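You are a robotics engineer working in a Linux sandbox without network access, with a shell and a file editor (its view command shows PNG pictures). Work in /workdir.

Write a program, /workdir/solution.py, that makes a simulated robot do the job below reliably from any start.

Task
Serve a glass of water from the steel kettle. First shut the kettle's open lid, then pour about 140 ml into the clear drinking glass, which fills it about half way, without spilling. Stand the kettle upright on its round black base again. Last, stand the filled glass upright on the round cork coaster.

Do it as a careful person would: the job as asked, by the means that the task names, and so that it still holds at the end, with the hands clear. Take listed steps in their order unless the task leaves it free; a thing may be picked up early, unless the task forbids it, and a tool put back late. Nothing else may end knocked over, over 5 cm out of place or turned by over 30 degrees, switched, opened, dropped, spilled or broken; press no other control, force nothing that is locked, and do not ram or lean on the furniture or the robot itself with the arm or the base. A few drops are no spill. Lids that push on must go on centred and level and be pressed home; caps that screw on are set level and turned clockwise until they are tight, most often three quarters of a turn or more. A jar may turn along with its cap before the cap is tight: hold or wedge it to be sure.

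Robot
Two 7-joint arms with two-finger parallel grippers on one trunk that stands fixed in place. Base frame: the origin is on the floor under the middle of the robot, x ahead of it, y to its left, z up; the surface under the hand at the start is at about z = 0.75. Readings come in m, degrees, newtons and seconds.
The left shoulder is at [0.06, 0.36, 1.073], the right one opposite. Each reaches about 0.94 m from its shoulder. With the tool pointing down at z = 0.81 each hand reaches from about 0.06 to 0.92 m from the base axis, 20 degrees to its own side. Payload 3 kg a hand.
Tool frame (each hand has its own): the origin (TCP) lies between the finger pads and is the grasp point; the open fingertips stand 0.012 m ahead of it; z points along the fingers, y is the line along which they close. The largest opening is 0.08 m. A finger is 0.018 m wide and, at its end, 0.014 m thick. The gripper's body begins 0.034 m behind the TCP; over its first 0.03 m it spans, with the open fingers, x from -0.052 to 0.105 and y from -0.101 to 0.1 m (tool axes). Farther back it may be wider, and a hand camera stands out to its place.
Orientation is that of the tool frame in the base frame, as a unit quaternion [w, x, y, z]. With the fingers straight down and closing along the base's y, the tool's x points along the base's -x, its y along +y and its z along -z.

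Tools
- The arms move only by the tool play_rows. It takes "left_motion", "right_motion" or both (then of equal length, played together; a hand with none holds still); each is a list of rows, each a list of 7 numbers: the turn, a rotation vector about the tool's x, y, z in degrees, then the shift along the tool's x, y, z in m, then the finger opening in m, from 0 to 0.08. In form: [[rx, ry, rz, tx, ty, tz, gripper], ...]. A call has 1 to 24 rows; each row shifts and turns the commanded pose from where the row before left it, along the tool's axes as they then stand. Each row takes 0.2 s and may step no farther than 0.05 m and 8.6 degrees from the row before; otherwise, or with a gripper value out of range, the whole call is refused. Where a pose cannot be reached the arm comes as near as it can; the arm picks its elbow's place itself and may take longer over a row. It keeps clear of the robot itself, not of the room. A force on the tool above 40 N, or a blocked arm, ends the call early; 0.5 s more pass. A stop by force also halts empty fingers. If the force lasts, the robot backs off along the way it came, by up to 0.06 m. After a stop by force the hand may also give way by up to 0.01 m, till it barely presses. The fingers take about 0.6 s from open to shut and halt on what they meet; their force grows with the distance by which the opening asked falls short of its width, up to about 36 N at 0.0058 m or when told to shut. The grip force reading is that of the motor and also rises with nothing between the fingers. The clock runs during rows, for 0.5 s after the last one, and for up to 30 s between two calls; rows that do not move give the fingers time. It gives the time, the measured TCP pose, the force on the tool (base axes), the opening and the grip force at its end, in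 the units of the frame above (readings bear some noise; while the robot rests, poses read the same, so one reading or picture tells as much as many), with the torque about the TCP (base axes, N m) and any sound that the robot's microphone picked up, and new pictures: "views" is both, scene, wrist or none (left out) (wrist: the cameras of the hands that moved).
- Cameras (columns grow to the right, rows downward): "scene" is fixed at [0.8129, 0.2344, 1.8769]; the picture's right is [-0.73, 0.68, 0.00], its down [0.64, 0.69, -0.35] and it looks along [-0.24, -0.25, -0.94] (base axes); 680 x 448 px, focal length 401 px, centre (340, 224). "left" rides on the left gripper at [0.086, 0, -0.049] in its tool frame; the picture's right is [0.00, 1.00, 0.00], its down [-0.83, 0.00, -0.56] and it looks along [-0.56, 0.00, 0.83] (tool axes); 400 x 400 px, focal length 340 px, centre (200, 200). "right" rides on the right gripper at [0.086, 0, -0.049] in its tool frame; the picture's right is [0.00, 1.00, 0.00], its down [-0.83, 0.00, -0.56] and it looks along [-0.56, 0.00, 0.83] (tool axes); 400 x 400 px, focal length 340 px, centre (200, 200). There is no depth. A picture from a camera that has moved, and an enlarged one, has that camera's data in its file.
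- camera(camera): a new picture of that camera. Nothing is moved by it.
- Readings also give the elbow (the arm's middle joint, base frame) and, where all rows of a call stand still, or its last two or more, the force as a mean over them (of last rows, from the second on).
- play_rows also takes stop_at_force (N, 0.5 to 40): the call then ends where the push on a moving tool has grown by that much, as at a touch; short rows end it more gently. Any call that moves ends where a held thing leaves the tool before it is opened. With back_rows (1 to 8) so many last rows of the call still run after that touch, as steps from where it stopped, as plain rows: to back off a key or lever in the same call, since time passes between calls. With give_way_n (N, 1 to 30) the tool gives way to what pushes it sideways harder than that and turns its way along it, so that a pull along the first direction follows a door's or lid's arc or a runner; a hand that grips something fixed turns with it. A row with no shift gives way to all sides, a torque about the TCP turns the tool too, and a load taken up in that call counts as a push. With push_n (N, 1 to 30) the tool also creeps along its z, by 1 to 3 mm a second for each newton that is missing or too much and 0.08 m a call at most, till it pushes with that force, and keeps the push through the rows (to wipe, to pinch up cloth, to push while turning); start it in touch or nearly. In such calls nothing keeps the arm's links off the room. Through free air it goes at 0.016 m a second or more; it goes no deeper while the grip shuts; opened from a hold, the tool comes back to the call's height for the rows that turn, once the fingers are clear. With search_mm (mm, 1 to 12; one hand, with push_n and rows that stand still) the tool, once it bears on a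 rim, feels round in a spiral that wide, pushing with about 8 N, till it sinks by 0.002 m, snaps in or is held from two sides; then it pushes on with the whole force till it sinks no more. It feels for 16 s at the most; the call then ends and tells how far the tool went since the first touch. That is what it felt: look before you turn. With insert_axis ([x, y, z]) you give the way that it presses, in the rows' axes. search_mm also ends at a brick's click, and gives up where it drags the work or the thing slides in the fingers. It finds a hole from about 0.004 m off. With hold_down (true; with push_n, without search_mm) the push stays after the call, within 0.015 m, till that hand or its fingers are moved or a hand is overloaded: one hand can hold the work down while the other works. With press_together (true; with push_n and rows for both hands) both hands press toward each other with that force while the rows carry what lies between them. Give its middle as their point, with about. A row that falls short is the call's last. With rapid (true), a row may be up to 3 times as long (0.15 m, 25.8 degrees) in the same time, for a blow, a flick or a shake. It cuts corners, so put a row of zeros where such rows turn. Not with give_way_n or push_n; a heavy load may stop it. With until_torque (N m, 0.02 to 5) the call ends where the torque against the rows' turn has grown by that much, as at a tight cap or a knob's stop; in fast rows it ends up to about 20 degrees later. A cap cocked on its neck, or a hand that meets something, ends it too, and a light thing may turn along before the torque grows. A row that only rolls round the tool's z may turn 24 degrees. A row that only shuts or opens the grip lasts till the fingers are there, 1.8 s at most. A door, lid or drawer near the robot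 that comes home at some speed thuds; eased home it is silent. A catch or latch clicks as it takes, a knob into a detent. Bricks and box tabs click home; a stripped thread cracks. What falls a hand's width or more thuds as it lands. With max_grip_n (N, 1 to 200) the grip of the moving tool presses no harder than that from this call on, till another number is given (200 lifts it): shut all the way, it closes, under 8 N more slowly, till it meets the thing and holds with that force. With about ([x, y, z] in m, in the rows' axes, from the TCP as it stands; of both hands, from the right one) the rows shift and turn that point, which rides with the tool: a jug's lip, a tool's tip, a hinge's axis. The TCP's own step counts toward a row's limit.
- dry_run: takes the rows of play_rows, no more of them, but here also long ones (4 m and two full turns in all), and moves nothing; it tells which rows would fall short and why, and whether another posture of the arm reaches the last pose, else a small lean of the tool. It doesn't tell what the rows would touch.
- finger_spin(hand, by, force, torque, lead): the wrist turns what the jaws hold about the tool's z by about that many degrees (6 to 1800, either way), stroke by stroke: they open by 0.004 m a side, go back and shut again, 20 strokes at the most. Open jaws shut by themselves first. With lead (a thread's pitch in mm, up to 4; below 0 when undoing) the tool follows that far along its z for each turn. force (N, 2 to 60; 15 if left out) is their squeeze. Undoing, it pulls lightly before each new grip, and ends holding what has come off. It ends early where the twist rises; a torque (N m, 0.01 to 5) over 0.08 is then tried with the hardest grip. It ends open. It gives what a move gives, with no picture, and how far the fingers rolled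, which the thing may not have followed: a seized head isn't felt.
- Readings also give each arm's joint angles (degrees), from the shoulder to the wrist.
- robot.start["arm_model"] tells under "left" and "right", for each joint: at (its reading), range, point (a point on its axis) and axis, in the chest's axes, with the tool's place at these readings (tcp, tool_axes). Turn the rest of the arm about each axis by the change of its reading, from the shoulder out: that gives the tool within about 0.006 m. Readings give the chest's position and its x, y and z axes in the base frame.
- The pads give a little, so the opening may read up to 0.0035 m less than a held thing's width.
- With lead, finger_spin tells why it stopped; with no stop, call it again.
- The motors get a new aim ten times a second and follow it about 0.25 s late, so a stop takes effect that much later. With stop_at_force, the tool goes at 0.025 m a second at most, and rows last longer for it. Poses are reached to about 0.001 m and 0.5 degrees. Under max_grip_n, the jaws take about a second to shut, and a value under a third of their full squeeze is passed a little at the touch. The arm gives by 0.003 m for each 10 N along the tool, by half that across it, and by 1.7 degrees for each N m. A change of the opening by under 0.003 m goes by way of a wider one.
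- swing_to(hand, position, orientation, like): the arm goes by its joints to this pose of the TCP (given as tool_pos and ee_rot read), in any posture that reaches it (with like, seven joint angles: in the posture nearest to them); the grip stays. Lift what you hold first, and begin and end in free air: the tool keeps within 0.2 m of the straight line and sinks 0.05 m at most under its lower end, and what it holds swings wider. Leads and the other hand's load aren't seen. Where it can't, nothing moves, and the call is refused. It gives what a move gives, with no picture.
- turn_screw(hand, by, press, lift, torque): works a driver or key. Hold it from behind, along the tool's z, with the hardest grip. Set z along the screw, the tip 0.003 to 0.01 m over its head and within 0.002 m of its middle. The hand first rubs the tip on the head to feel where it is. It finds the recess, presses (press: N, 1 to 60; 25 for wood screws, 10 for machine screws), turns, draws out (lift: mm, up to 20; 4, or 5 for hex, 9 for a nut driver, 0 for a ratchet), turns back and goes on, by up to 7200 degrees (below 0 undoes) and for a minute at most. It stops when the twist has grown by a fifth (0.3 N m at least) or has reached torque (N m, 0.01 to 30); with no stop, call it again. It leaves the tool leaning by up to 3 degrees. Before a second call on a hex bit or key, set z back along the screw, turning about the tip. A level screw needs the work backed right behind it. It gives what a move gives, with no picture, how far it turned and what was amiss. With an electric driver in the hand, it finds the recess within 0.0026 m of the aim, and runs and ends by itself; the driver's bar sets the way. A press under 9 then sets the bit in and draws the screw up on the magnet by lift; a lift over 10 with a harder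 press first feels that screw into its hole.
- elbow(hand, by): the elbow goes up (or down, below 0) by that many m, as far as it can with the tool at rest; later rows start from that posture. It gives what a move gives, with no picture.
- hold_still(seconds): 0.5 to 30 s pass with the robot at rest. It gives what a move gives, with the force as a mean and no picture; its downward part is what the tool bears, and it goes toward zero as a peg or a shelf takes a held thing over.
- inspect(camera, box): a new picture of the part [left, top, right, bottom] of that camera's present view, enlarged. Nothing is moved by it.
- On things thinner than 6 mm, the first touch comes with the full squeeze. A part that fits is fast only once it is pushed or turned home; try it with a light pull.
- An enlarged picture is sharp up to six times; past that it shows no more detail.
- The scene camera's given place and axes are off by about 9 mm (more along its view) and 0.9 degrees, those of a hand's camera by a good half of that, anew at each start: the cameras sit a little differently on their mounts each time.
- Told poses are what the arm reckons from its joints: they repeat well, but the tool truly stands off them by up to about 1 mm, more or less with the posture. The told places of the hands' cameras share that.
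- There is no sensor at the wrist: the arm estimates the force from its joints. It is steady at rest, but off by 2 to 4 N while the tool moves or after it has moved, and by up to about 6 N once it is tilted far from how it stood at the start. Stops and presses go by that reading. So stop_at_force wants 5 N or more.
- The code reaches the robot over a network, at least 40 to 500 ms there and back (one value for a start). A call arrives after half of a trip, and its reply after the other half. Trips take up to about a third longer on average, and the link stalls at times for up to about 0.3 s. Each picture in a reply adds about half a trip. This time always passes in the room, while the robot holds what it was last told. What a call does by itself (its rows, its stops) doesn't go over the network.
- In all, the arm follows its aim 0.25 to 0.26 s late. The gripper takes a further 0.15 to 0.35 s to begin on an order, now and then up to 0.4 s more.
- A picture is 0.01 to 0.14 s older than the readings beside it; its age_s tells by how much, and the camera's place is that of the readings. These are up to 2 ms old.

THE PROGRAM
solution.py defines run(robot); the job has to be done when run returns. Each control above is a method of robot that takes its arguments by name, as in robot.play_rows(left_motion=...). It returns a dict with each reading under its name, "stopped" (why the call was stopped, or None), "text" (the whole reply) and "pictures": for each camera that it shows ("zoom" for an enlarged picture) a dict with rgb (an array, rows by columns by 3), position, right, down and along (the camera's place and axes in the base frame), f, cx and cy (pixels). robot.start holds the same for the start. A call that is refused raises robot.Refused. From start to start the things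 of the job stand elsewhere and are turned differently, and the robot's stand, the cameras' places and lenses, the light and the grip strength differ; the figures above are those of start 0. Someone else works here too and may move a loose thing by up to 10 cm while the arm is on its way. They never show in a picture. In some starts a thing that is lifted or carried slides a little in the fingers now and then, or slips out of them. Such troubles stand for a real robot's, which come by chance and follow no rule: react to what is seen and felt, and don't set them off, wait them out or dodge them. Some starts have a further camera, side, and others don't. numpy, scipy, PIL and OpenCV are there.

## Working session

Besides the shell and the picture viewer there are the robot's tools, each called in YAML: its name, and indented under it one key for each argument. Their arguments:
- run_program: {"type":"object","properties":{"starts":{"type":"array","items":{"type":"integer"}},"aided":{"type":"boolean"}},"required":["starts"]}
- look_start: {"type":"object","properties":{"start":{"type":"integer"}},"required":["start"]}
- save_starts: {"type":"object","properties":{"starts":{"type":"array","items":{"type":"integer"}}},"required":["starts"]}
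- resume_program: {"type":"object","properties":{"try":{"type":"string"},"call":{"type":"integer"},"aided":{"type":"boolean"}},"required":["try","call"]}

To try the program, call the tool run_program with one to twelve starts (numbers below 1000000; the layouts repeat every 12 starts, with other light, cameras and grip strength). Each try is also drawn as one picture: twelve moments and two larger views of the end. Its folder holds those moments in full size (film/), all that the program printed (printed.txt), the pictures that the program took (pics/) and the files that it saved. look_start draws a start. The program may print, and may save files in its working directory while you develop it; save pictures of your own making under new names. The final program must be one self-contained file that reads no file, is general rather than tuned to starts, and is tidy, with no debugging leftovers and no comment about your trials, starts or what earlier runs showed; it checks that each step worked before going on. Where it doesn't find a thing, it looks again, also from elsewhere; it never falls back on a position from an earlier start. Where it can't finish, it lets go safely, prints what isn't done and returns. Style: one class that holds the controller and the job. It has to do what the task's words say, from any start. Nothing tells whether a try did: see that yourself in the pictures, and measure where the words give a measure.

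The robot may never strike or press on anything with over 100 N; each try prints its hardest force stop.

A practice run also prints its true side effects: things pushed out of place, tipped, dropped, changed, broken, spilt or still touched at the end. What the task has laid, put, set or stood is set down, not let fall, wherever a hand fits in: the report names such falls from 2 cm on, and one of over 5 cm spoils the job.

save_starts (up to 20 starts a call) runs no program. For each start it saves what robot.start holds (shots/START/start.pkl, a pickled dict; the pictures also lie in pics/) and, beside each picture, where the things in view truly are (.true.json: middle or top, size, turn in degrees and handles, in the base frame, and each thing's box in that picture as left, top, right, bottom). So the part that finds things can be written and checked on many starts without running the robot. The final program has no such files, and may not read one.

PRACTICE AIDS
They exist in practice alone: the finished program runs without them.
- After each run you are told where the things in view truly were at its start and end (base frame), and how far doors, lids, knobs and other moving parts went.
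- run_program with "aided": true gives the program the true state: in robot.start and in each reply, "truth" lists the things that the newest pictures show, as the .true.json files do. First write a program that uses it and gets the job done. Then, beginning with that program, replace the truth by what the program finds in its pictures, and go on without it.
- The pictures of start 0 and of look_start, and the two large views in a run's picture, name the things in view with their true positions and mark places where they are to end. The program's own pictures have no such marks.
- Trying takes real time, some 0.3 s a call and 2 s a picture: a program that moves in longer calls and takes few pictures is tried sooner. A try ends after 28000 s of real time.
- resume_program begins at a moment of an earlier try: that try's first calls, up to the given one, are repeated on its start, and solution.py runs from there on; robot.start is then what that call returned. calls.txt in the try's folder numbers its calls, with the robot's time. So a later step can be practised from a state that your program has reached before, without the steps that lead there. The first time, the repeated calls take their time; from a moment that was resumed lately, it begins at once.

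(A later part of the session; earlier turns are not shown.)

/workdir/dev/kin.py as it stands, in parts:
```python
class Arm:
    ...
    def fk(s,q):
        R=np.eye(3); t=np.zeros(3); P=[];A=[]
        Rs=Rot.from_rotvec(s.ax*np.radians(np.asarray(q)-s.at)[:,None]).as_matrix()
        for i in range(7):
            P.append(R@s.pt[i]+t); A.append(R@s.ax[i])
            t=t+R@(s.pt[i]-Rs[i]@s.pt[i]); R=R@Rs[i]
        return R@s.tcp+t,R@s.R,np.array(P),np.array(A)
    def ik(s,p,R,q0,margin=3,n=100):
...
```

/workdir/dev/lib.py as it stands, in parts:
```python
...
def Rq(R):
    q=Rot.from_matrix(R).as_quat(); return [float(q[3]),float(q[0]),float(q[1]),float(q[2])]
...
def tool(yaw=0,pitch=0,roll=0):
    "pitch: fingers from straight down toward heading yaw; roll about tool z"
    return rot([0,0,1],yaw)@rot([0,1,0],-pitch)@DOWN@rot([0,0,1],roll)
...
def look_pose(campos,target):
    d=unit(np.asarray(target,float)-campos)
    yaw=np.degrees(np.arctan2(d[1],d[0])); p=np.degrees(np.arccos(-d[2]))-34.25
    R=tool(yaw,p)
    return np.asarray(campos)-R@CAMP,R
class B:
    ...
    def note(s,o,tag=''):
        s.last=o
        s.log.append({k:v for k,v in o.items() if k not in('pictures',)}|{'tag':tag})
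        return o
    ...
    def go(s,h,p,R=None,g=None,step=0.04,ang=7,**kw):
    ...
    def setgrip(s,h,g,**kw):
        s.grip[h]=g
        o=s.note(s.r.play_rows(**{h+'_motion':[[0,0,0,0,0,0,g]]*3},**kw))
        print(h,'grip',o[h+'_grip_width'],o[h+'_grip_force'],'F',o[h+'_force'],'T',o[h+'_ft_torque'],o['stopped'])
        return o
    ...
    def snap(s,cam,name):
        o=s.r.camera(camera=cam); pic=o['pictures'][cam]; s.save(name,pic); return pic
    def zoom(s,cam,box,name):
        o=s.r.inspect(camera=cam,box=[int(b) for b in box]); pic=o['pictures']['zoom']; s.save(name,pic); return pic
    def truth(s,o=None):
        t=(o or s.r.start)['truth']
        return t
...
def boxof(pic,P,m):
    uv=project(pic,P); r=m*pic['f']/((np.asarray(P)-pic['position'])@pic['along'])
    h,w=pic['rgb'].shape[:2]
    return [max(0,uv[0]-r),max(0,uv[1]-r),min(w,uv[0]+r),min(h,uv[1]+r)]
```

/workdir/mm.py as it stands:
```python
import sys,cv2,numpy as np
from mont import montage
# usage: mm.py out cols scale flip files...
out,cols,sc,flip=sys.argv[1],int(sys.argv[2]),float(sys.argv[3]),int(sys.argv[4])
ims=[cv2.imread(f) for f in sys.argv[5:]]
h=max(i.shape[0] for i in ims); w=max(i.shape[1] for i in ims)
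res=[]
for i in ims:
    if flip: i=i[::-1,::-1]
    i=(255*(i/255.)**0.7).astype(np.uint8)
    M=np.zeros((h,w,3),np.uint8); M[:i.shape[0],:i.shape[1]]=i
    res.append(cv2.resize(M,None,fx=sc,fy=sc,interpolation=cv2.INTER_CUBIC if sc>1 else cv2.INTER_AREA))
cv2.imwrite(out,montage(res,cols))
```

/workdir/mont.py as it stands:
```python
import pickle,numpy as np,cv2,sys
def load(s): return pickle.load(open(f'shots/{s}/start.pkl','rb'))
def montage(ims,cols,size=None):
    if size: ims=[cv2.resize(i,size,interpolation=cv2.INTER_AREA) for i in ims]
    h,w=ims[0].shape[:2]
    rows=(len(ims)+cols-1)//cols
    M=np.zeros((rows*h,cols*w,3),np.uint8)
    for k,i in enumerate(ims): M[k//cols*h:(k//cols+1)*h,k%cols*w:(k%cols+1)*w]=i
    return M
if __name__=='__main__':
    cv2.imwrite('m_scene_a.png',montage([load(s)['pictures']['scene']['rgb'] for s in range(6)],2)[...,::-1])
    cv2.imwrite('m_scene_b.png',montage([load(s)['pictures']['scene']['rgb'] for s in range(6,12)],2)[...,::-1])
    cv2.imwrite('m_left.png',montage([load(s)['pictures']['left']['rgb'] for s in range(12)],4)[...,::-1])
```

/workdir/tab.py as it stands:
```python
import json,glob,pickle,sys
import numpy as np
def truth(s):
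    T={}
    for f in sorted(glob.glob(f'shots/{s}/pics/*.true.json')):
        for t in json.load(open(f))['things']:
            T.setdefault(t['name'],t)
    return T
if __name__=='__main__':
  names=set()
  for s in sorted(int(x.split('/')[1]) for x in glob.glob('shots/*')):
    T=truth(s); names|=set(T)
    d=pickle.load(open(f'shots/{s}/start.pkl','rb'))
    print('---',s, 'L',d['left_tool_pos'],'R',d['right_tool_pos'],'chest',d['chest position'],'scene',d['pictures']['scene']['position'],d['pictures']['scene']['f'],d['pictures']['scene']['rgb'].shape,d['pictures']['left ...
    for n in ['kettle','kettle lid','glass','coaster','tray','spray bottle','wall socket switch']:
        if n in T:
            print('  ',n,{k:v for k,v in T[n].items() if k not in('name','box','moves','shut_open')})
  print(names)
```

run_program:
  starts: [3]

```text
start 3: the program ran to its end; ended at 10 s after 8 calls; force stops 0; side effects: none; picture: runs/004_start3/film.png
truly, at the start (base frame, m): kettle lid middle [0.782, 0.001, 0.996], turned to 79.9 degrees (shut 0.0, open 80.0); kettle middle [0.782, 0.008, 0.858], turned -93.0 degrees; glass middle [0.503, 0.398, 0.8], turned 148.0 degrees; coaster top [0.367, 0.161, 0.756], turned 43.0 degrees; wall socket switch middle [0.369, 0.541, 1.076], turned to 0.0 degrees (shut 0.0, open 14.0); spray trigger middle [0.636, -0.23, 0.917], turned to -0.0 degrees (shut 0.0, open 20.0); kettle switch middle [0.778, -0.066, 0.947], turned to 0.0 degrees (shut 0.0, open 14.0); hair dryer lead middle [0.723, 0.542, 1.217]; hair dryer middle [0.76, 0.474, 1.168], turned -89.0 degrees; coiled cord middle [0.723, 0.491, 1.014]; spray bottle middle [0.615, -0.236, 0.853], turned -165.0 degrees; red cloth middle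 [0.632, -0.131, 0.761], its own corners [[0.575, -0.186, 0.756], [0.559, -0.174, 0.757], [0.694, -0.171, 0.759], [0.708, -0.164, 0.756]], 43% lying open; tray middle [0.66, -0.167, 0.759], turned -93.0 degrees; kettle base middle [0.784, 0.035, 0.762], turned -93.0 degrees
truly, at the end (base frame, m): kettle lid middle [0.782, 0.001, 0.996], turned to 79.9 degrees (shut 0.0, open 80.0); kettle middle [0.782, 0.008, 0.858], turned -93.0 degrees; glass middle [0.503, 0.398, 0.8], turned 148.0 degrees; coaster top [0.367, 0.161, 0.756], turned 43.0 degrees; spray trigger middle [0.636, -0.23, 0.917], turned to -0.0 degrees (shut 0.0, open 20.0); kettle switch middle [0.778, -0.066, 0.947], turned to 0.0 degrees (shut 0.0, open 14.0); spray bottle middle [0.615, -0.236, 0.853], turned -165.0 degrees; red cloth middle [0.632, -0.131, 0.761], its own corners [[0.575, -0.186, 0.756], [0.559, -0.174, 0.757], [0.694, -0.171, 0.759], [0.708, -0.164, 0.756]], 43% lying open; tray middle [0.66, -0.167, 0.759], turned -93.0 degrees; wall socket switch middle [0.369, 0.541, 1.076], turned to 0.0 degrees (shut 0.0, open 14.0); hair dryer middle [0.76, 0.474, 1.168], turned -89.0 degrees; coiled cord middle [0.723, 0.491, 1.014]; hair dryer lead middle [0.723, 0.542, 1.217]; kettle base middle [0.784, 0.035, 0.762], turned -93.0 degrees; coaster middle [0.367, 0.161, 0.753], turned 43.0 degrees
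truly, parts that move: kettle lid turns from 0 (shut) to 80 (open) degrees: 79.9 at the start, 79.9 to 79.9 on the way, 79.9 at the end; wall socket switch turns from 0 (shut) to 14 (open) degrees: 0 at the start, 0 to 0 on the way, 0 at the end; spray trigger turns from 0 (shut) to 20 (open) degrees: -0 at the start, -0 to -0 on the way, -0 at the end; kettle switch turns from 0 (shut) to 14 (open) degrees: 0 at the start, 0 to 0 on the way, 0 at the end
t=1.2 right go [ 0.55 -0.1   1.05] err [0.3 0.2 0. ] ang 0.16 F [0.7, 0.1, 0.8] T [-0.18, -0.09, 0.0] w 0.08 q [21.2, 2.4, 6.9, 118.9, -0.4, 58.7, 28.3]
STOPPED stopped in row 11 (left hand): the arm was blocked (forearm on something outside); the commanded pose is now the measured one
t=5.0 left go [0.5074 0.164  1.1285] err [-8.469  75.272  19.8076] ang 38.52 F [-1.5, -1.8, 0.4] T [0.2, -0.15, 0.37] w 0.08 q [23.5, -29.4, -15.5, 143.6, 33.1, 48.7, -59.7]
t=9.0 right go [ 0.55 -0.1   1.05] err [0.1 0.1 0. ] ang 0.23 F [0.6, 0.2, -0.9] T [-0.05, -0.04, -0.13] w 0.08 q [19.1, 2.5, 9.0, 118.6, -0.4, 59.0, -61.9]
```

```bash
cd /workdir/runs/004_start3; python3 ../../mm.py /workdir/v.png 3 1.3 1 my_h1z.png my_h2z.png my_h2zz.png
```

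```text
(no output)
```

View /workdir/v.png

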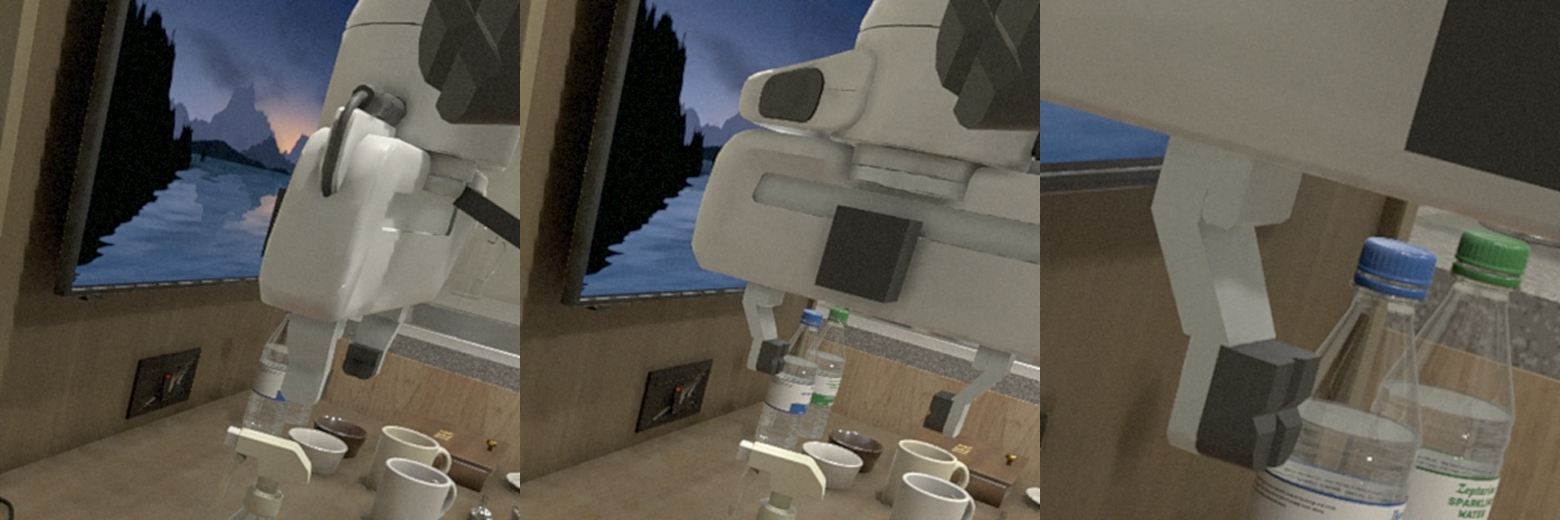

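View /workdir/runs/004_start3/film.png

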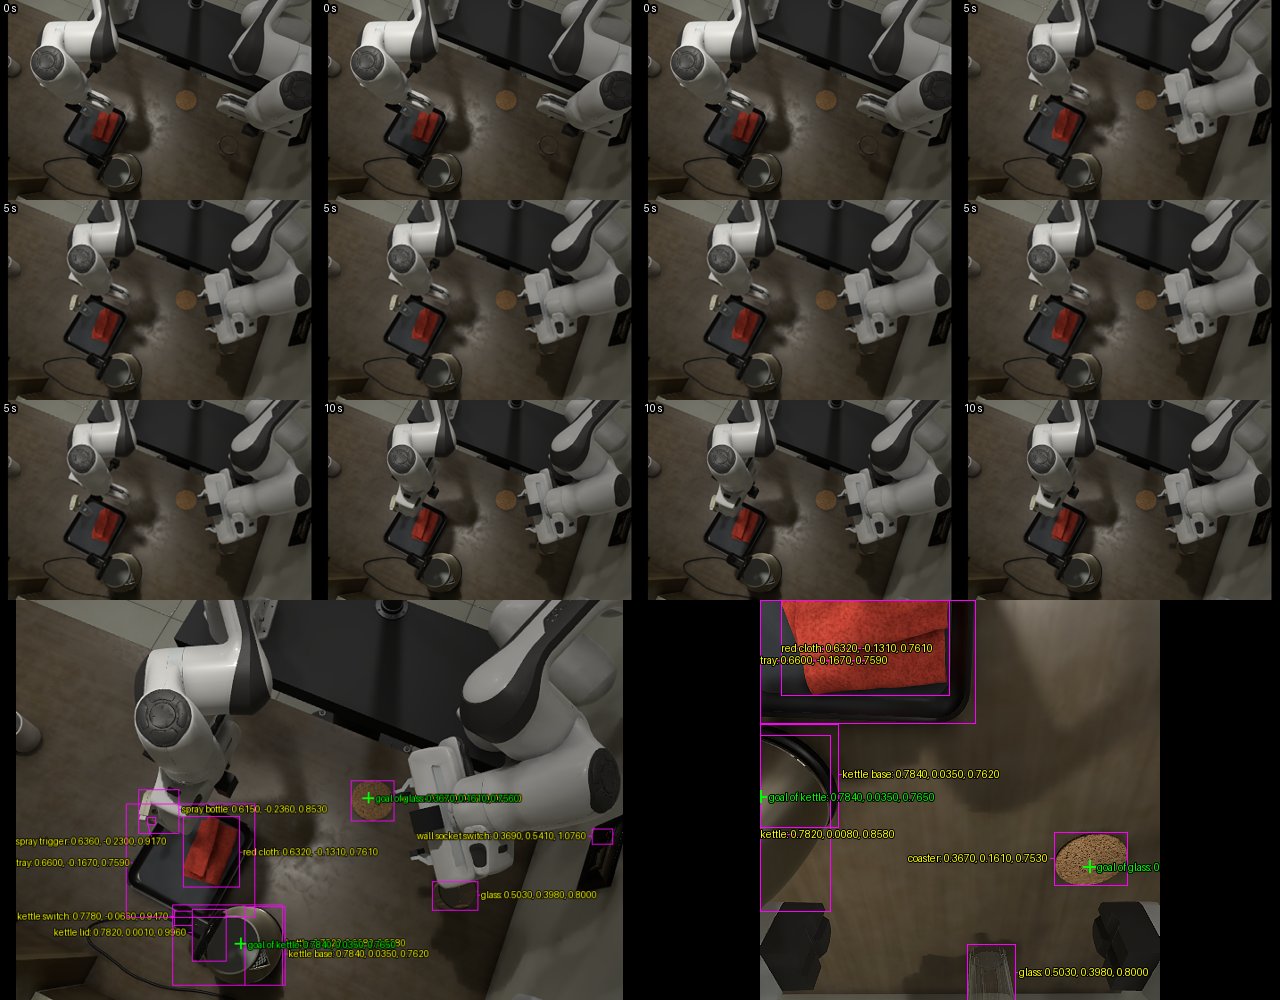

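```bash
cd /workdir; cat >> dev/lib.py <<'E'
def get(o,name):
    for t in o.get('truth',[]):
        if t['name']==name: return t
def show(o,*names):
    for n in names:
        t=get(o,n)
        print('   T',n,None if t is None else {k:v for k,v in t.items() if k not in('name','moves','shut_open','axis','pivot')})
E
cat > dev/e3.py <<'E'
def run(robot):
    b=B(robot)
    k=get(robot.start,'kettle'); a=np.radians(k['yaw']+180); f=np.array([np.cos(a),np.sin(a),0]); Z=np.array([0,0,1.]); yaw=np.degrees(a)
    O=np.array([*k['centre'][:2],0.75])+0.0275*f
    P=lambda u,z,v=0: O+u*f+z*Z+v*np.cross(Z,f)
    p,R=look_pose(np.array([0.45,0.15,1.0]),P(-0.03,0.12))
    b.go('left',p+[0,0,0.1],R); b.go('left',p,R)
    R=tool(50,45)
    b.go('right',P(-0.09,0.36),R,g=0)
    b.go('right',P(-0.075,0.275),R)
    H=np.array([-0.049,0.199])
    for ang in [100,85,70,55,40,30,22,16,12]:
        u,z=H+0.08*np.array([np.cos(np.radians(ang)),np.sin(np.radians(ang))])
        o=b.go('right',P(u,z),R,stop_at_force=10,views='scene'); show(o,'kettle lid'); print([l for l in o['text'].split('\n') if 'sound' in l or 'hear' in l])
    o=b.go('right',P(0.03,0.2),R,stop_at_force=10,views='scene'); show(o,'kettle lid','kettle'); print(o['text'])
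    o=b.go('right',P(0.0,0.3),R,views='scene'); show(o,'kettle lid','kettle')
    pic=b.snap('left','lid'); b.zoom('left',boxof(pic,P(-0.03,0.12),0.16),'lidz')
    R=tool(yaw,55)
    T=P(-0.122,0.145)
    b.go('right',P(-0.2,0.3),R,g=0.08)
    b.go('right',T-0.06*R[:,2],R)
    b.go('right',T,R,stop_at_force=10)
    o=b.setgrip('right',0); 
    o=b.note(robot.hold_still(seconds=1)); print(o['text'])
    pic=b.snap('left','gr'); b.zoom('left',boxof(pic,P(-0.06,0.12),0.16),'grz')
    for dz in [0.01,0.02,0.04,0.06]:
        o=b.go('right',T+dz*Z,R,step=0.005,views='scene'); show(o,'kettle')
    o=b.note(robot.hold_still(seconds=3)); print(o['text'])
    pic=b.snap('left','up'); b.zoom('left',boxof(pic,P(-0.06,0.15),0.18),'upz')
    b.snap('right','upr')
E
cat dev/lib.py dev/kin.py dev/e3.py > solution.py
```

```text
(no output)
```

run_program:
  starts: [3]
  aided: true

```text
start 3: the program ran to its end; ended at 49 s after 32 calls; force stops 0; side effects: kettle is still touched; picture: runs/005_start3/film.png
truly, at the start (base frame, m): kettle lid middle [0.782, 0.001, 0.996], turned to 79.9 degrees (shut 0.0, open 80.0); kettle middle [0.782, 0.008, 0.858], turned -93.0 degrees; glass middle [0.503, 0.398, 0.8], turned 148.0 degrees; coaster top [0.367, 0.161, 0.756], turned 43.0 degrees; wall socket switch middle [0.369, 0.541, 1.076], turned to 0.0 degrees (shut 0.0, open 14.0); spray trigger middle [0.636, -0.23, 0.917], turned to -0.0 degrees (shut 0.0, open 20.0); kettle switch middle [0.778, -0.066, 0.947], turned to 0.0 degrees (shut 0.0, open 14.0); hair dryer lead middle [0.723, 0.542, 1.217]; hair dryer middle [0.76, 0.474, 1.168], turned -89.0 degrees; coiled cord middle [0.723, 0.491, 1.014]; spray bottle middle [0.615, -0.236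, 0.853], turned -165.0 degrees; red cloth middle [0.632, -0.131, 0.761], its own corners [[0.575, -0.186, 0.756], [0.559, -0.174, 0.757], [0.694, -0.171, 0.759], [0.708, -0.164, 0.756]], 43% lying open; tray middle [0.66, -0.167, 0.759], turned -93.0 degrees; kettle base middle [0.784, 0.035, 0.762], turned -93.0 degrees
truly, at the end (base frame, m): kettle lid middle [0.784, 0.041, 0.962], turned to -0.0 degrees (shut 0.0, open 80.0); kettle middle [0.781, -0.013, 0.891], turned -93.0 degrees; glass middle [0.503, 0.398, 0.8], turned 148.0 degrees; coaster top [0.367, 0.161, 0.756], turned 43.0 degrees; kettle switch middle [0.779, -0.054, 0.999], turned to 0.0 degrees (shut 0.0, open 14.0); spray trigger middle [0.636, -0.23, 0.917], turned to -0.0 degrees (shut 0.0, open 20.0); kettle cord middle [0.892, -0.094, 0.754]; kettle base middle [0.784, 0.035, 0.762], turned -93.0 degrees; tray middle [0.66, -0.167, 0.759], turned -93.0 degrees; red cloth middle [0.632, -0.131, 0.761], its own corners [[0.575, -0.186, 0.756], [0.559, -0.174, 0.757], [0.694, -0.171, 0.759], [0.708, -0.164, 0.756]], 43% lying open; spray bottle middle [0.615, -0.236, 0.853], turned -165.0 degrees; coaster middle [0.367, 0.161, 0.753], turned 43.0 degrees; kettle plug middle [0.979, 0.159, 0.82], turned -90.0 degrees; kettle socket switch middle [0.991, 0.198, 0.824], turned to 14.0 degrees (shut 0.0, open 14.0); left desk drawer middle [0.42, 0.228, 0.628], slid to 0.0 (shut 0.0, open 0.35); coiled cord middle [0.723, 0.491, 1.014]
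truly, parts that move: kettle lid turns from 0 (shut) to 80 (open) degrees: 79.9 at the start, -0 to 79.9 on the way, -0 at the end; wall socket switch turns from 0 (shut) to 14 (open) degrees: 0 at the start, 0 to 0 on the way, 0 at the end; spray trigger turns from 0 (shut) to 20 (open) degrees: -0 at the start, -0 to -0 on the way, -0 at the end; kettle switch turns from 0 (shut) to 14 (open) degrees: 0 at the start, 0 to 0 on the way, 0 at the end; left desk drawer slides from 0 (shut) to 350 (open) mm: 0 at the start, 0 to 0 on the way, 0 at the end; kettle socket switch turns from 0 (shut) to 14 (open) degrees: 14 at the start, 14 to 14 on the way, 14 at the end
an force: [0.62, -1.84, -0.11]
right_ft_torque: [-0.06, 0.02, 0.01]
right_grip_width: 0.0416
right_grip_force: 27.8
right_joint angles: [-16.1, 56.5, 39.9, 82.4, 33.0, 43.0, -104.7]
right_elbow: [0.3611, -0.392, 1.195]
chest position: [0.0, -0.0, 1.073]
chest axes: [[1.0, 0.0, 0.0], [0.0, 1.0, 0.0], [0.0, 0.0, 1.0]]
t=39.2 right go [ 0.7771 -0.0864  0.905 ] err [ 0.4457  0.6705 -1.7   ] ang 0.24 F [0.6, 0.6, -7.8] T [-0.13, -0.27, 0.06] w 0.0416 q [-16.1, 55.6, 39.9, 82.4, 32.9, 43.6, -103.9]
   T kettle {'centre': [0.782, 0.007, 0.862], 'size': [0.211, 0.156, 0.185], 'yaw': -93.0, 'tilt': 3, 'foot_top_z': [0.765, 0.96], 'handles': [[0.777, -0.087, 0.886]]}
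t=40.7 right go [ 0.7771 -0.0864  0.915 ] err [0.4457 0.5705 0.2   ] ang 0.33 F [-0.8, 1.6, -8.1] T [0.11, -0.22, 0.03] w 0.0416 q [-16.5, 54.4, 40.3, 83.0, 33.0, 43.8, -103.7]
   T kettle {'centre': [0.782, 0.003, 0.868], 'size': [0.211, 0.156, 0.185], 'yaw': -93.0, 'tilt': 6, 'foot_top_z': [0.764, 0.973], 'handles': [[0.777, -0.089, 0.898]]}
t=42.4 right go [ 0.7771 -0.0864  0.935 ] err [-0.3543 -0.3295  1.3   ] ang 0.35 F [-0.2, 0.9, -9.1] T [0.07, -0.24, -0.01] w 0.0416 q [-17.1, 52.3, 40.8, 83.7, 33.1, 44.7, -102.4]
   T kettle {'centre': [0.781, -0.005, 0.88], 'size': [0.211, 0.156, 0.185], 'yaw': -93.0, 'tilt': 13, 'foot_top_z': [0.765, 0.994], 'handles': [[0.776, -0.092, 0.92]]}
t=44.0 right go [ 0.7771 -0.0864  0.955 ] err [ 0.3457 -0.2295 -0.    ] ang 0.33 F [-0.3, 1.8, -9.2] T [-0.07, -0.04, -0.01] w 0.0416 q [-17.3, 50.8, 41.0, 83.3, 33.1, 46.3, -100.5]
   T kettle {'centre': [0.781, -0.012, 0.89], 'size': [0.211, 0.156, 0.185], 'yaw': -93.0, 'tilt': 19, 'foot_top_z': [0.768, 1.013], 'handles': [[0.777, -0.095, 0.939]]}
t: 47.8
left_tool_pos: [0.5404, 0.1112, 1.0113]
left_ee_rot: [0.302, 0.196, 0.931, -0.064]
left_force: [-2.2, -1.6, -0.4]
left_mean force: [-2.09, -1.84, -0.4]
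left_ft_torque: [0.14, -0.27, 0.32]
left_grip_width: 0.08
left_grip_force: 0.0
left_joint angles: [5.2, -4.4, 20.7, 148.8, -10.0, -0.7, 12.6]
left_elbow: [0.11, 0.326, 1.3944]
right_tool_pos: [0.777, -0.087, 0.9554]
right_ee_rot: [0.335, -0.609, 0.644, 0.319]
right_force: [0.4, 2.4, -9.1]
right_mean force: [0.35, 2.49, -9.34]
right_ft_torque: [-0.08, -0.05, 0.12]
right_grip_width: 0.0416
right_grip_force: 28.5
right_joint angles: [-17.4, 50.7, 41.0, 83.5, 33.2, 46.2, -100.6]
right_elbow: [0.3468, -0.393, 1.225]
chest position: [0.0002, -0.0, 1.073]
chest axes: [[1.0, 0.0, -0.0002], [0.0, 1.0, 0.0], [0.0002, 0.0, 1.0]]
```

```bash
cd /workdir/runs/005_start3; grep -v "^left\|^chest\|^right_" printed.txt | cut -c1-210 | head -56; python3 ../../mm.py /workdir/v.png 4 1.0 1 my_lidz.png my_grz.png my_upz.png my_upr.png
```

```text
t=2.2 left go [0.5402 0.1107 1.1109] err [-0.0991 -0.0271 -0.4975] ang 0.22 F [-1.3, -1.2, 0.1] T [0.14, -0.04, 0.16] w 0.08 q [14.4, -15.8, 13.4, 143.7, 2.5, 15.7, 3.0]
t=3.5 left go [0.5402 0.1107 1.0109] err [-0.0991  1.0729  0.8025] ang 0.21 F [-2.3, -0.9, 0.9] T [0.04, -0.3, 0.21] w 0.08 q [5.1, -4.4, 20.7, 148.8, -10.0, -0.8, 12.6]
t=6.3 right go [ 0.7787 -0.0544  1.11  ] err [ 0.671  -0.3857  1.    ] ang 0.27 F [-1.5, -1.6, -1.2] T [0.26, -0.23, 0.0] w 0.0 q [3.1, 26.5, 22.1, 92.8, 27.6, 25.2, -51.5]
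t=7.7 right go [ 0.7795 -0.0394  1.025 ] err [ 0.486   0.3349 -0.8   ] ang 0.33 F [-1.3, -0.4, -0.3] T [0.06, -0.09, 0.01] w 0.0 q [3.0, 34.1, 25.2, 94.9, 29.8, 15.3, -57.0]
t=9.0 right go [ 0.7801 -0.0273  1.0278] err [-0.4477  0.2434  0.1154] ang 0.57 F [-0.1, -0.6, -1.0] T [0.12, -0.12, 0.01] w 0.0 q [5.8, 34.2, 22.9, 93.6, 27.8, 16.1, -53.8]
   T kettle lid {'centre': [0.782, 0.001, 0.996], 'handles': [[0.781, -0.006, 0.998]], 'now': 79.9}
[]
t=10.7 right go [ 0.7812 -0.0065  1.0287] err [-0.3397 -0.8924 -0.3956] ang 0.26 F [0.2, -2.3, 0.8] T [0.02, -0.05, 0.15] w 0.0 q [8.1, 35.7, 22.1, 91.4, 26.9, 15.6, -51.8]
   T kettle lid {'centre': [0.784, 0.035, 0.942], 'handles': [[0.784, 0.036, 0.95]], 'now': -0.0}
['heard: click']
t=12.4 right go [0.7823 0.0139 1.0242] err [0.4932 0.2464 0.1246] ang 0.26 F [-0.6, -3.0, 0.8] T [0.13, -0.2, 0.02] w 0.0 q [11.2, 37.7, 20.3, 88.7, 25.2, 15.5, -49.0]
   T kettle lid {'centre': [0.784, 0.035, 0.942], 'handles': [[0.784, 0.036, 0.95]], 'now': -0.0}
[]
t=14.2 right go [0.7833 0.0324 1.0145] err [-0.3763 -0.1527  0.0678] ang 0.38 F [-0.9, -2.2, -0.4] T [0.4, -0.09, 0.06] w 0.0 q [14.0, 39.8, 18.6, 86.3, 23.9, 15.6, -46.5]
   T kettle lid {'centre': [0.784, 0.035, 0.942], 'handles': [[0.784, 0.036, 0.95]], 'now': -0.0}
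[]
t=15.9 right go [0.7841 0.0477 1.0004] err [ 0.0179  0.571  -0.223 ] ang 0.15 F [-0.8, -3.2, 0.8] T [0.2, 0.04, 0.15] w 0.0 q [15.7, 42.5, 18.2, 84.1, 23.2, 14.1, -45.8]
   T kettle lid {'centre': [0.784, 0.035, 0.942], 'handles': [[0.784, 0.036, 0.95]], 'now': -0.0}
[]
t=17.2 right go [0.7845 0.0557 0.989 ] err [ 0.2993 -0.4165  0.4   ] ang 0.15 F [-0.4, -2.3, 0.5] T [0.11, -0.01, 0.02] w 0.0 q [16.5, 44.2, 17.9, 82.9, 22.8, 13.5, -45.5]
   T kettle lid {'centre': [0.784, 0.035, 0.942], 'handles': [[0.784, 0.036, 0.95]], 'now': -0.0}
[]
t=18.6 right go [0.7848 0.0606 0.979 ] err [-0.1568  0.1975 -0.5685] ang 0.15 F [0.3, -2.3, 0.7] T [0.13, 0.02, 0.24] w 0.0 q [17.1, 45.6, 17.9, 82.2, 22.6, 12.6, -45.4]
   T kettle lid {'centre': [0.784, 0.035, 0.942], 'handles': [[0.784, 0.036, 0.95]], 'now': -0.0}
[]
t=19.8 right go [0.7849 0.0633 0.9711] err [ 0.0005  0.475  -0.351 ] ang 0.38 F [0.3, -1.1, 0.5] T [0.18, -0.07, 0.12] w 0.0 q [17.6, 46.6, 17.4, 81.3, 22.3, 12.9, -44.9]
   T kettle lid {'centre': [0.784, 0.035, 0.942], 'handles': [[0.784, 0.036, 0.95]], 'now': -0.0}
[]
t=20.9 right go [0.785  0.0647 0.9656] err [-0.0702 -1.274   1.4671] ang 0.73 F [0.1, -1.0, 0.6] T [0.03, -0.08, 0.03] w 0.0 q [17.3, 47.0, 17.9, 81.5, 22.2, 12.1, -45.9]
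   T kettle lid {'centre': [0.784, 0.035, 0.942], 'handles': [[0.784, 0.036, 0.95]], 'now': -0.0}
[]
STOPPED stopped in row 1 (right hand): the force on the tool changed by as much as was asked; the commanded pose now lies on the row's line, as far along as the tool got
t=22.3 right go [0.785  0.0654 0.95  ] err [ 0.1907 -1.8212 16.9   ] ang 0.19 F [0.5, -1.4, 1.1] T [-0.08, 0.03, 0.08] w 0.0 q [17.4, 47.1, 17.9, 81.4, 22.3, 12.1, -45.2]
   T kettle lid {'centre': [0.784, 0.036, 0.942], 'handles': [[0.784, 0.036, 0.95]], 'now': -0.0}
   T kettle {'centre': [0.782, 0.008, 0.858], 'size': [0.211, 0.156, 0.185], 'yaw': -93.0, 'tilt': 0, 'foot_top_z': [0.765, 0.95], 'handles': [[0.777, -0.086, 0.877]]}
t: 22.3
right joints allow a turn about the tool's z of: [180.0, -210.0]
stopped in row 1 (right hand): the force on the tool changed by as much as was asked; the commanded pose now lies on the row's line, as far along as the tool got
t=24.0 right go [0.7834 0.0355 1.05  ] err [-0.4392  0.8377 -1.    ] ang 0.63 F [-0.1, -0.9, -1.5] T [0.17, -0.34, 0.1] w 0.0 q [14.6, 37.4, 17.8, 85.1, 21.8, 18.5, -43.9]
   T kettle lid {'centre': [0.784, 0.035, 0.942], 'handles': [[0.784, 0.036, 0.95]], 'now': -0.0}
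   T kettle {'centre': [0.782, 0.008, 0.858], 'size': [0.211, 0.156, 0.185], 'yaw': -93.0, 'tilt': 0, 'foot_top_z': [0.765, 0.95], 'handles': [[0.777, -0.086, 0.877]]}
t=27.5 right go [ 0.773  -0.1643  1.05  ] err [1.028  0.0636 0.9   ] ang 0.15 F [0.2, -0.8, -1.7] T [-0.14, -0.28, 0.04] w 0.08 q [-27.1, 41.1, 43.6, 85.1, 33.0, 56.8, -98.0]
t=29.8 right go [ 0.7745 -0.1355  0.9294] err [-0.682  -0.8477 -0.3146] ang 0.15 F [0.2, 0.6, -1.3] T [-0.17, -0.12, -0.14] w 0.08 q [-21.9, 51.0, 40.4, 86.4, 33.9, 47.4, -105.5]
t=33.0 right go [ 0.7771 -0.0864  0.895 ] err [-0.3543  1.0705 -0.7   ] ang 0.10 F [1.0, -2.5, 0.2] T [0.11, 0.02, 0.03] w 0.08 q [-16.1, 56.5, 39.9, 82.5, 33.0, 43.0, -104.7]
right grip 0.0416 27.7 F [0.7, -1.7, -0.1] T [-0.05, 0.03, 0.01] None
t: 37.1
t=39.2 right go [ 0.7771 -0.0864  0.905 ] err [ 0.4457  0.6705 -1.7   ] ang 0.24 F [0.6, 0.6, -7.8] T [-0.13, -0.27, 0.06] w 0.0416 q [-16.1, 55.6, 39.9, 82.4, 32.9, 43.6, -103.9]
   T kettle {'centre': [0.782, 0.007, 0.862], 'size': [0.211, 0.156, 0.185], 'yaw': -93.0, 'tilt': 3, 'foot_top_z': [0.765, 0.96], 'handles': [[0.777, -0.087, 0.886]]}
t=40.7 right go [ 0.7771 -0.0864  0.915 ] err [0.4457 0.5705 0.2   ] ang 0.33 F [-0.8, 1.6, -8.1] T [0.11, -0.22, 0.03] w 0.0416 q [-16.5, 54.4, 40.3, 83.0, 33.0, 43.8, -103.7]
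   T kettle {'centre': [0.782, 0.003, 0.868], 'size': [0.211, 0.156, 0.185], 'yaw': -93.0, 'tilt': 6, 'foot_top_z': [0.764, 0.973], 'handles': [[0.777, -0.089, 0.898]]}
t=42.4 right go [ 0.7771 -0.0864  0.935 ] err [-0.3543 -0.3295  1.3   ] ang 0.35 F [-0.2, 0.9, -9.1] T [0.07, -0.24, -0.01] w 0.0416 q [-17.1, 52.3, 40.8, 83.7, 33.1, 44.7, -102.4]
   T kettle {'centre': [0.781, -0.005, 0.88], 'size': [0.211, 0.156, 0.185], 'yaw': -93.0, 'tilt': 13, 'foot_top_z': [0.765, 0.994], 'handles': [[0.776, -0.092, 0.92]]}
t=44.0 right go [ 0.7771 -0.0864  0.955 ] err [ 0.3457 -0.2295 -0.    ] ang 0.33 F [-0.3, 1.8, -9.2] T [-0.07, -0.04, -0.01] w 0.0416 q [-17.3, 50.8, 41.0, 83.3, 33.1, 46.3, -100.5]
   T kettle {'centre': [0.781, -0.012, 0.89], 'size': [0.211, 0.156, 0.185], 'yaw': -93.0, 'tilt': 19, 'foot_top_z': [0.768, 1.013], 'handles': [[0.777, -0.095, 0.939]]}
t: 47.8
```

View /workdir/v.png

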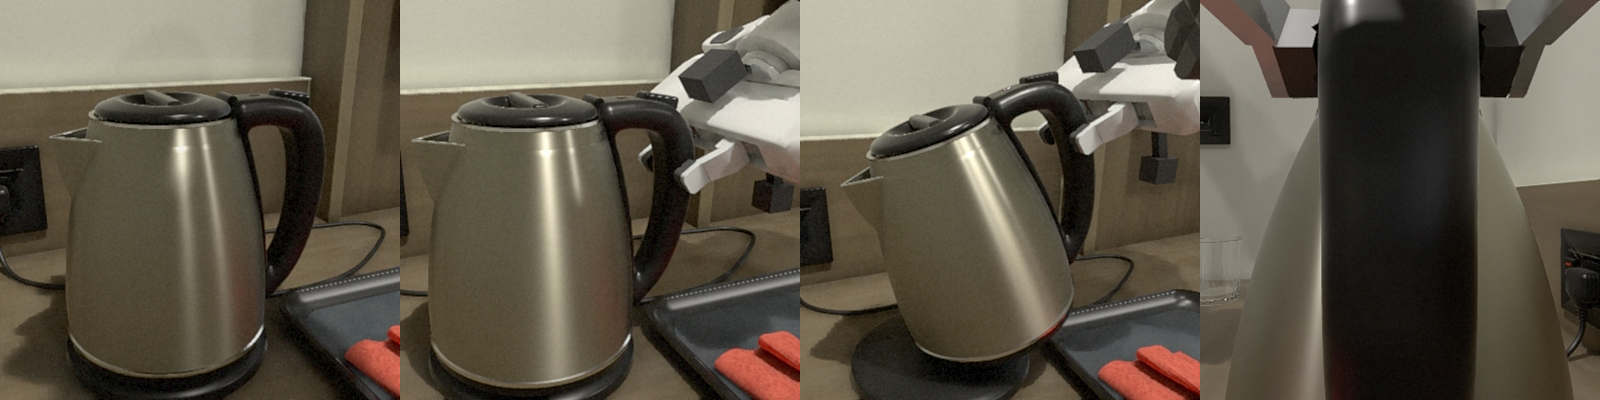

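```bash
cd /workdir
cat > off.py <<'E'
import sys; sys.path.insert(0,'/workdir/dev')
exec(open('/workdir/dev/lib.py').read()); exec(open('/workdir/dev/kin.py').read())
def load(s): return pickle.load(open(f'/workdir/shots/{s}/start.pkl','rb'))
Z=np.array([0,0,1.])
def sols(arm,p,R,n=40,seed=0):
    rs=np.random.RandomState(seed); out=[]
    for i in range(n):
        q0=np.array([rs.uniform(-60,60),rs.uniform(-20,60),rs.uniform(-60,60),rs.uniform(40,140),rs.uniform(-160,160),rs.uniform(-20,120),rs.uniform(-200,110)])
        q,e=arm.ik(p,R,q0)
        if e<1e-3: out.append(q)
    return out
E
python3 - <<'E'
from off import *
arm=Arm(load(3),'right')
print(arm.pt,arm.ax,arm.at)
a=np.radians(87); f=np.array([np.cos(a),np.sin(a),0]); s=np.cross(f,Z)
for Bx in (0.784,0.884):
  O=np.array([Bx,0.035,0.75]); g=np.radians(45)
  x=np.cos(g)*Z-np.sin(g)*f; R=np.stack([x,np.cross(s,x),s],1)
  p=O-0.122*f+0.13*Z
  S=sols(arm,p,R,30)
  for q in sorted(S,key=lambda q:q[4]):
    _,_,P,A=arm.fk(q); print(np.round(q),'elbow',P[3],'wrist',P[4])
  print()
E
```

```text
[[ 0.0599 -0.36    1.073 ]
 [ 0.0599 -0.36    1.073 ]
 [ 0.1017 -0.3453  1.3859]
 [ 0.1762 -0.3116  1.3743]
 [ 0.5332 -0.1504  1.3449]
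 [ 0.5332 -0.1504  1.3449]
 [ 0.6133 -0.1139  1.238 ]] [[ 0.      0.      1.    ]
 [-0.3311  0.9436  0.    ]
 [ 0.1324  0.0465  0.9901]
 [-0.4108  0.9116  0.0122]
 [ 0.8731  0.3972 -0.2826]
 [-0.4141  0.9102  0.    ]
 [ 0.0003  0.0002 -1.    ]] [19.35  8.07  4.97 98.38 -0.72 73.56 24.51]
[  -6.   54.   37.  102. -161.   71.    8.] elbow [ 0.3582 -0.3419  1.2049] wrist [ 0.5682 -0.1286  0.9506]
[  -5.   53.   35.  102. -160.   71.    9.] elbow [ 0.3564 -0.3362  1.2078] wrist [ 0.5683 -0.1274  0.9514]
[   1.   51.   29.  101. -157.   69.   13.] elbow [ 0.3491 -0.3147  1.2178] wrist [ 0.5685 -0.1227  0.9546]
[  13.   47.   15.  101. -151.   65.   20.] elbow [ 0.3332 -0.2738  1.2297] wrist [ 0.569  -0.1136  0.9596]
[  15.   47.   13.  100. -150.   65.   20.] elbow [ 0.3312 -0.2693  1.2306] wrist [ 0.569  -0.1127  0.96  ]
[  25.   46.    2.  100. -146.   61.   25.] elbow [ 0.317  -0.2379  1.2332] wrist [ 0.5694 -0.1056  0.9629]
[  27.   46.   -0.   99. -145.   60.   26.] elbow [ 0.3141 -0.2319  1.2331] wrist [ 0.5695 -0.1042  0.9634]
[  38.   47.  -13.   99. -141.   56.   32.] elbow [ 0.297  -0.1985  1.229 ] wrist [ 0.5699 -0.0964  0.9656]
[  63.   59.  -43.   96. -129.   42.   46.] elbow [ 0.2478 -0.1184  1.1868] wrist [ 0.571  -0.0747  0.968 ]
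[  79.   86.  -72.   91. -116.   19.   66.] elbow [ 0.1961 -0.0632  1.0728] wrist [ 0.5726 -0.0451  0.9625]

[   1.   65.   30.   73. -160.   55.    5.] elbow [ 0.3758 -0.311   1.1399] wrist [ 0.6679 -0.132   0.9479]
[   2.   65.   30.   73. -160.   55.    5.] elbow [ 0.3757 -0.3106  1.1399] wrist [ 0.668  -0.1319  0.948 ]
[   7.   63.   21.   73. -156.   53.   10.] elbow [ 0.3697 -0.2895  1.1484] wrist [ 0.6683 -0.1263  0.9522]
[  11.   62.   16.   72. -153.   52.   12.] elbow [ 0.3662 -0.2783  1.1514] wrist [ 0.6685 -0.1234  0.9541]
[  13.   61.   13.   72. -151.   51.   14.] elbow [ 0.3635 -0.2702  1.1531] wrist [ 0.6685 -0.1213  0.9555]
[  16.   61.    9.   72. -150.   50.   16.] elbow [ 0.3607 -0.2619  1.1541] wrist [ 0.6687 -0.1191  0.9567]
[  22.   61.    0.   71. -145.   48.   20.] elbow [ 0.3534 -0.2423  1.1547] wrist [ 0.669  -0.1137  0.9595]
[  23.   61.   -1.   71. -145.   47.   20.] elbow [ 0.3524 -0.2398  1.1546] wrist [ 0.669  -0.1131  0.9598]
[  35.   63.  -19.   69. -135.   41.   28.] elbow [ 0.336  -0.2015  1.1459] wrist [ 0.6696 -0.102   0.9641]
[  49.   72.  -45.   66. -121.   30.   38.] elbow [ 0.3124 -0.1567  1.1128] wrist [ 0.6704 -0.0866  0.9674]
[ 60.  93. -79.  63. -95.  11.  48.] elbow [ 0.2894 -0.1302  1.0389] wrist [ 0.6712 -0.0714  0.9679]
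```

```bash
cd /workdir; sed -n 15,22p runs/005_start3/calls.txt; cat >> dev/lib.py <<'E'
Z=np.array([0,0,1.])
class KF:
    def __init__(s,Bx,By,yaw=87):
        a=np.radians(yaw); s.f=np.array([np.cos(a),np.sin(a),0]); s.s=np.cross(s.f,Z); s.O=np.array([Bx,By,0.75]); s.yaw=yaw
    def P(s,u,z,v=0): return s.O+u*s.f+z*Z+v*s.s
    def side(s,g):
        g=np.radians(g); x=np.cos(g)*Z-np.sin(g)*s.f; return np.stack([x,np.cross(s.s,x),s.s],1)
E
cat > dev/e4.py <<'E'
def run(robot):
    b=B(robot); K=KF(0.784,0.035); P=K.P
    p,R=look_pose(np.array([0.52,0.25,1.0]),P(-0.06,0.12))
    b.go('left',[0.5,0.3,1.15],tool(0,20))
    b.go('right',[0.65,-0.09,1.1],g=0.062)
    R=K.side(45); T=P(-0.1225,0.132)
    o=b.note(robot.swing_to(hand='right',position=list(T-0.1*K.s+0.15*Z),orientation=Rq(R),like=[15,47,13,100,-150,65,20])); print(o['text'])
    b.go('right',T-0.1*K.s,R)
    b.snap('right','pre')
    b.go('right',T-0.04*K.s,R)
    b.go('right',T,R,stop_at_force=8)
    o=b.setgrip('right',0.05,views='scene'); show(o,'kettle')
    o=b.setgrip('right',0.0,views='scene'); show(o,'kettle')
    pic=b.snap('left','gr'); b.zoom('left',boxof(pic,P(-0.06,0.12),0.16),'grz')
    b.snap('right','grr')
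    for dz in [0.01,0.02,0.04,0.06]:
        o=b.go('right',T+dz*Z,R,step=0.005,views='scene'); show(o,'kettle')
    o=b.note(robot.hold_still(seconds=10)); print(o['text'])
    o=robot.camera(camera='scene'); show(o,'kettle')
    pic=b.snap('left','up'); b.zoom('left',boxof(pic,P(-0.06,0.15),0.18),'upz')
    b.snap('right','upr')
E
cat dev/lib.py dev/kin.py dev/e4.py > solution.py
```

```text
15 24.0 s play_rows
16 24.4 s camera
17 24.7 s inspect
18 27.5 s play_rows
19 29.8 s play_rows
20 33.0 s play_rows
21 35.4 s play_rows
22 37.1 s hold_still
```

resume_program:
  try: "005_start3"
  call: 15
  aided: true

```text
start 3: the program ran to its end; ended at 64 s after 21 calls; force stops 0; side effects: kettle is still touched; picture: runs/006_start3/film.png
truly, at the start (base frame, m): kettle lid middle [0.782, 0.001, 0.996], turned to 79.9 degrees (shut 0.0, open 80.0); kettle middle [0.782, 0.008, 0.858], turned -93.0 degrees; glass middle [0.503, 0.398, 0.8], turned 148.0 degrees; coaster top [0.367, 0.161, 0.756], turned 43.0 degrees; wall socket switch middle [0.369, 0.541, 1.076], turned to 0.0 degrees (shut 0.0, open 14.0); spray trigger middle [0.636, -0.23, 0.917], turned to -0.0 degrees (shut 0.0, open 20.0); kettle switch middle [0.778, -0.066, 0.947], turned to 0.0 degrees (shut 0.0, open 14.0); hair dryer lead middle [0.723, 0.542, 1.217]; hair dryer middle [0.76, 0.474, 1.168], turned -89.0 degrees; coiled cord middle [0.723, 0.491, 1.014]; spray bottle middle [0.615, -0.236, 0.853], turned -165.0 degrees; red cloth middle [0.632, -0.131, 0.761], its own corners [[0.575, -0.186, 0.756], [0.559, -0.174, 0.757], [0.694, -0.171, 0.759], [0.708, -0.164, 0.756]], 43% lying open; tray middle [0.66, -0.167, 0.759], turned -93.0 degrees; kettle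 base middle [0.784, 0.035, 0.762], turned -93.0 degrees
truly, at the end (base frame, m): kettle lid middle [0.791, 0.019, 1.023], turned to -0.0 degrees (shut 0.0, open 80.0); kettle middle [0.789, 0.007, 0.935], turned -94.0 degrees; glass middle [0.503, 0.398, 0.8], turned 148.0 degrees; coaster top [0.367, 0.161, 0.756], turned 43.0 degrees; kettle switch middle [0.784, -0.081, 1.01], turned to -0.0 degrees (shut 0.0, open 14.0); spray trigger middle [0.636, -0.23, 0.917], turned to -0.0 degrees (shut 0.0, open 20.0); kettle cord middle [0.892, -0.094, 0.754]; kettle base middle [0.784, 0.035, 0.762], turned -93.0 degrees; tray middle [0.66, -0.167, 0.759], turned -93.0 degrees; red cloth middle [0.632, -0.131, 0.761], its own corners [[0.575, -0.186, 0.756], [0.559, -0.174, 0.757], [0.694, -0.171, 0.759], [0.708, -0.164, 0.756]], 43% lying open; spray bottle middle [0.615, -0.236, 0.853], turned -165.0 degrees; wall socket switch middle [0.369, 0.541, 1.076], turned to 0.0 degrees (shut 0.0, open 14.0); hair dryer middle [0.76, 0.474, 1.168], turned -89.0 degrees; coiled cord middle [0.723, 0.491, 1.014]; hair dryer lead middle [0.723, 0.542, 1.217]; kettle plug middle [0.979, 0.159, 0.82], turned -90.0 degrees
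truly, parts that move: kettle lid turns from 0 (shut) to 80 (open) degrees: 79.9 at the start, -0 to 79.9 on the way, -0 at the end; wall socket switch turns from 0 (shut) to 14 (open) degrees: 0 at the start, 0 to 0 on the way, 0 at the end; spray trigger turns from 0 (shut) to 20 (open) degrees: -0 at the start, -0 to -0 on the way, -0 at the end; kettle switch turns from 0 (shut) to 14 (open) degrees: 0 at the start, 0 to 0 on the way, -0 at the end; left desk drawer slides from 0 (shut) to 350 (open) mm: 0 at the start, 0 to 0 on the way, 0 at the end; kettle socket switch turns from 0 (shut) to 14 (open) degrees: 14 at the start, 14 to 14 on the way, 14 at the end
0.867], 'size': [0.211, 0.156, 0.185], 'yaw': -93.0, 'tilt': 5, 'foot_top_z': [0.765, 0.969], 'handles': [[0.782, -0.089, 0.878]]}
t=46.0 right go [ 0.7776 -0.0873  0.892 ] err [ 0.0112 -0.2679  1.6   ] ang 1.33 F [-0.1, -1.2, -7.7] T [-0.99, 0.22, 0.06] w 0.0396 q [37.4, 45.3, -12.3, 99.4, -140.9, 55.7, 31.9]
   T kettle {'centre': [0.789, 0.007, 0.889], 'size': [0.211, 0.156, 0.185], 'yaw': -94.0, 'tilt': 11, 'foot_top_z': [0.777, 1.001], 'handles': [[0.782, -0.089, 0.89]]}
t=47.3 right go [ 0.7776 -0.0873  0.902 ] err [-0.0888 -0.1679 -0.1   ] ang 0.33 F [0.5, -1.3, -8.3] T [-0.96, 0.08, -0.18] w 0.0396 q [37.6, 44.2, -12.6, 100.0, -140.9, 55.3, 30.6]
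   T kettle {'centre': [0.789, 0.007, 0.896], 'size': [0.211, 0.156, 0.185], 'yaw': -94.0, 'tilt': 10, 'foot_top_z': [0.785, 1.006], 'handles': [[0.782, -0.089, 0.898]]}
t=49.2 right go [ 0.7776 -0.0873  0.922 ] err [ 0.1112  0.4321 -0.2   ] ang 0.27 F [-0.3, -2.0, -9.4] T [-0.97, -0.02, 0.11] w 0.0396 q [37.7, 41.8, -12.9, 100.8, -140.8, 53.8, 29.0]
   T kettle {'centre': [0.789, 0.008, 0.914], 'size': [0.211, 0.156, 0.185], 'yaw': -94.0, 'tilt': 9, 'foot_top_z': [0.805, 1.024], 'handles': [[0.782, -0.088, 0.918]]}
t=51.1 right go [ 0.7776 -0.0873  0.942 ] err [ 0.3112 -0.0679 -0.4   ] ang 0.24 F [-0.3, -1.5, -8.1] T [-0.93, 0.02, -0.12] w 0.0396 q [37.6, 39.4, -13.0, 101.5, -140.7, 52.4, 28.3]
   T kettle {'centre': [0.789, 0.007, 0.935], 'size': [0.211, 0.156, 0.185], 'yaw': -94.0, 'tilt': 10, 'foot_top_z': [0.824, 1.045], 'handles': [[0.782, -0.089, 0.938]]}
t: 62.0
left_tool_pos: [0.4997, 0.3001, 1.1499]
left_ee_rot: [0.174, 0.002, 0.985, -0.001]
left_force: [-0.9, -0.5, 0.6]
left_mean force: [-1.18, -0.52, 0.34]
left_ft_torque: [0.04, -0.15, 0.12]
left_grip_width: 0.08
left_grip_force: 0.1
left_joint angles: [2.9, -31.9, 5.0, 144.2, 0.3, 47.6, 7.4]
left_elbow: [-0.0369, 0.358, 1.385]
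right_tool_pos: [0.7779, -0.0873, 0.9417]
right_ee_rot: [-0.254, 0.647, -0.289, 0.659]
right_force: [-0.2, -1.6, -7.9]
right_mean force: [-0.43, -1.62, -8.08]
right_ft_torque: [-0.95, 0.2, -0.07]
right_grip_width: 0.0396
right_grip_force: 28.4
right_joint angles: [37.6, 39.4, -13.0, 101.5, -140.7, 52.4, 28.3]
right_elbow: [0.2789, -0.214, 1.2659]
chest position: [0.0002, -0.0, 1.073]
chest axes: [[1.0, 0.0, -0.0002], [0.0, 1.0, 0.0], [0.0002, 0.0, 1.0]]
   T kettle {'centre': [0.789, 0.007, 0.935], 'size': [0.211, 0.156, 0.185], 'yaw': -94.0, 'tilt': 10, 'foot_top_z': [0.825, 1.046], 'handles': [[0.782, -0.089, 0.938]]}
```

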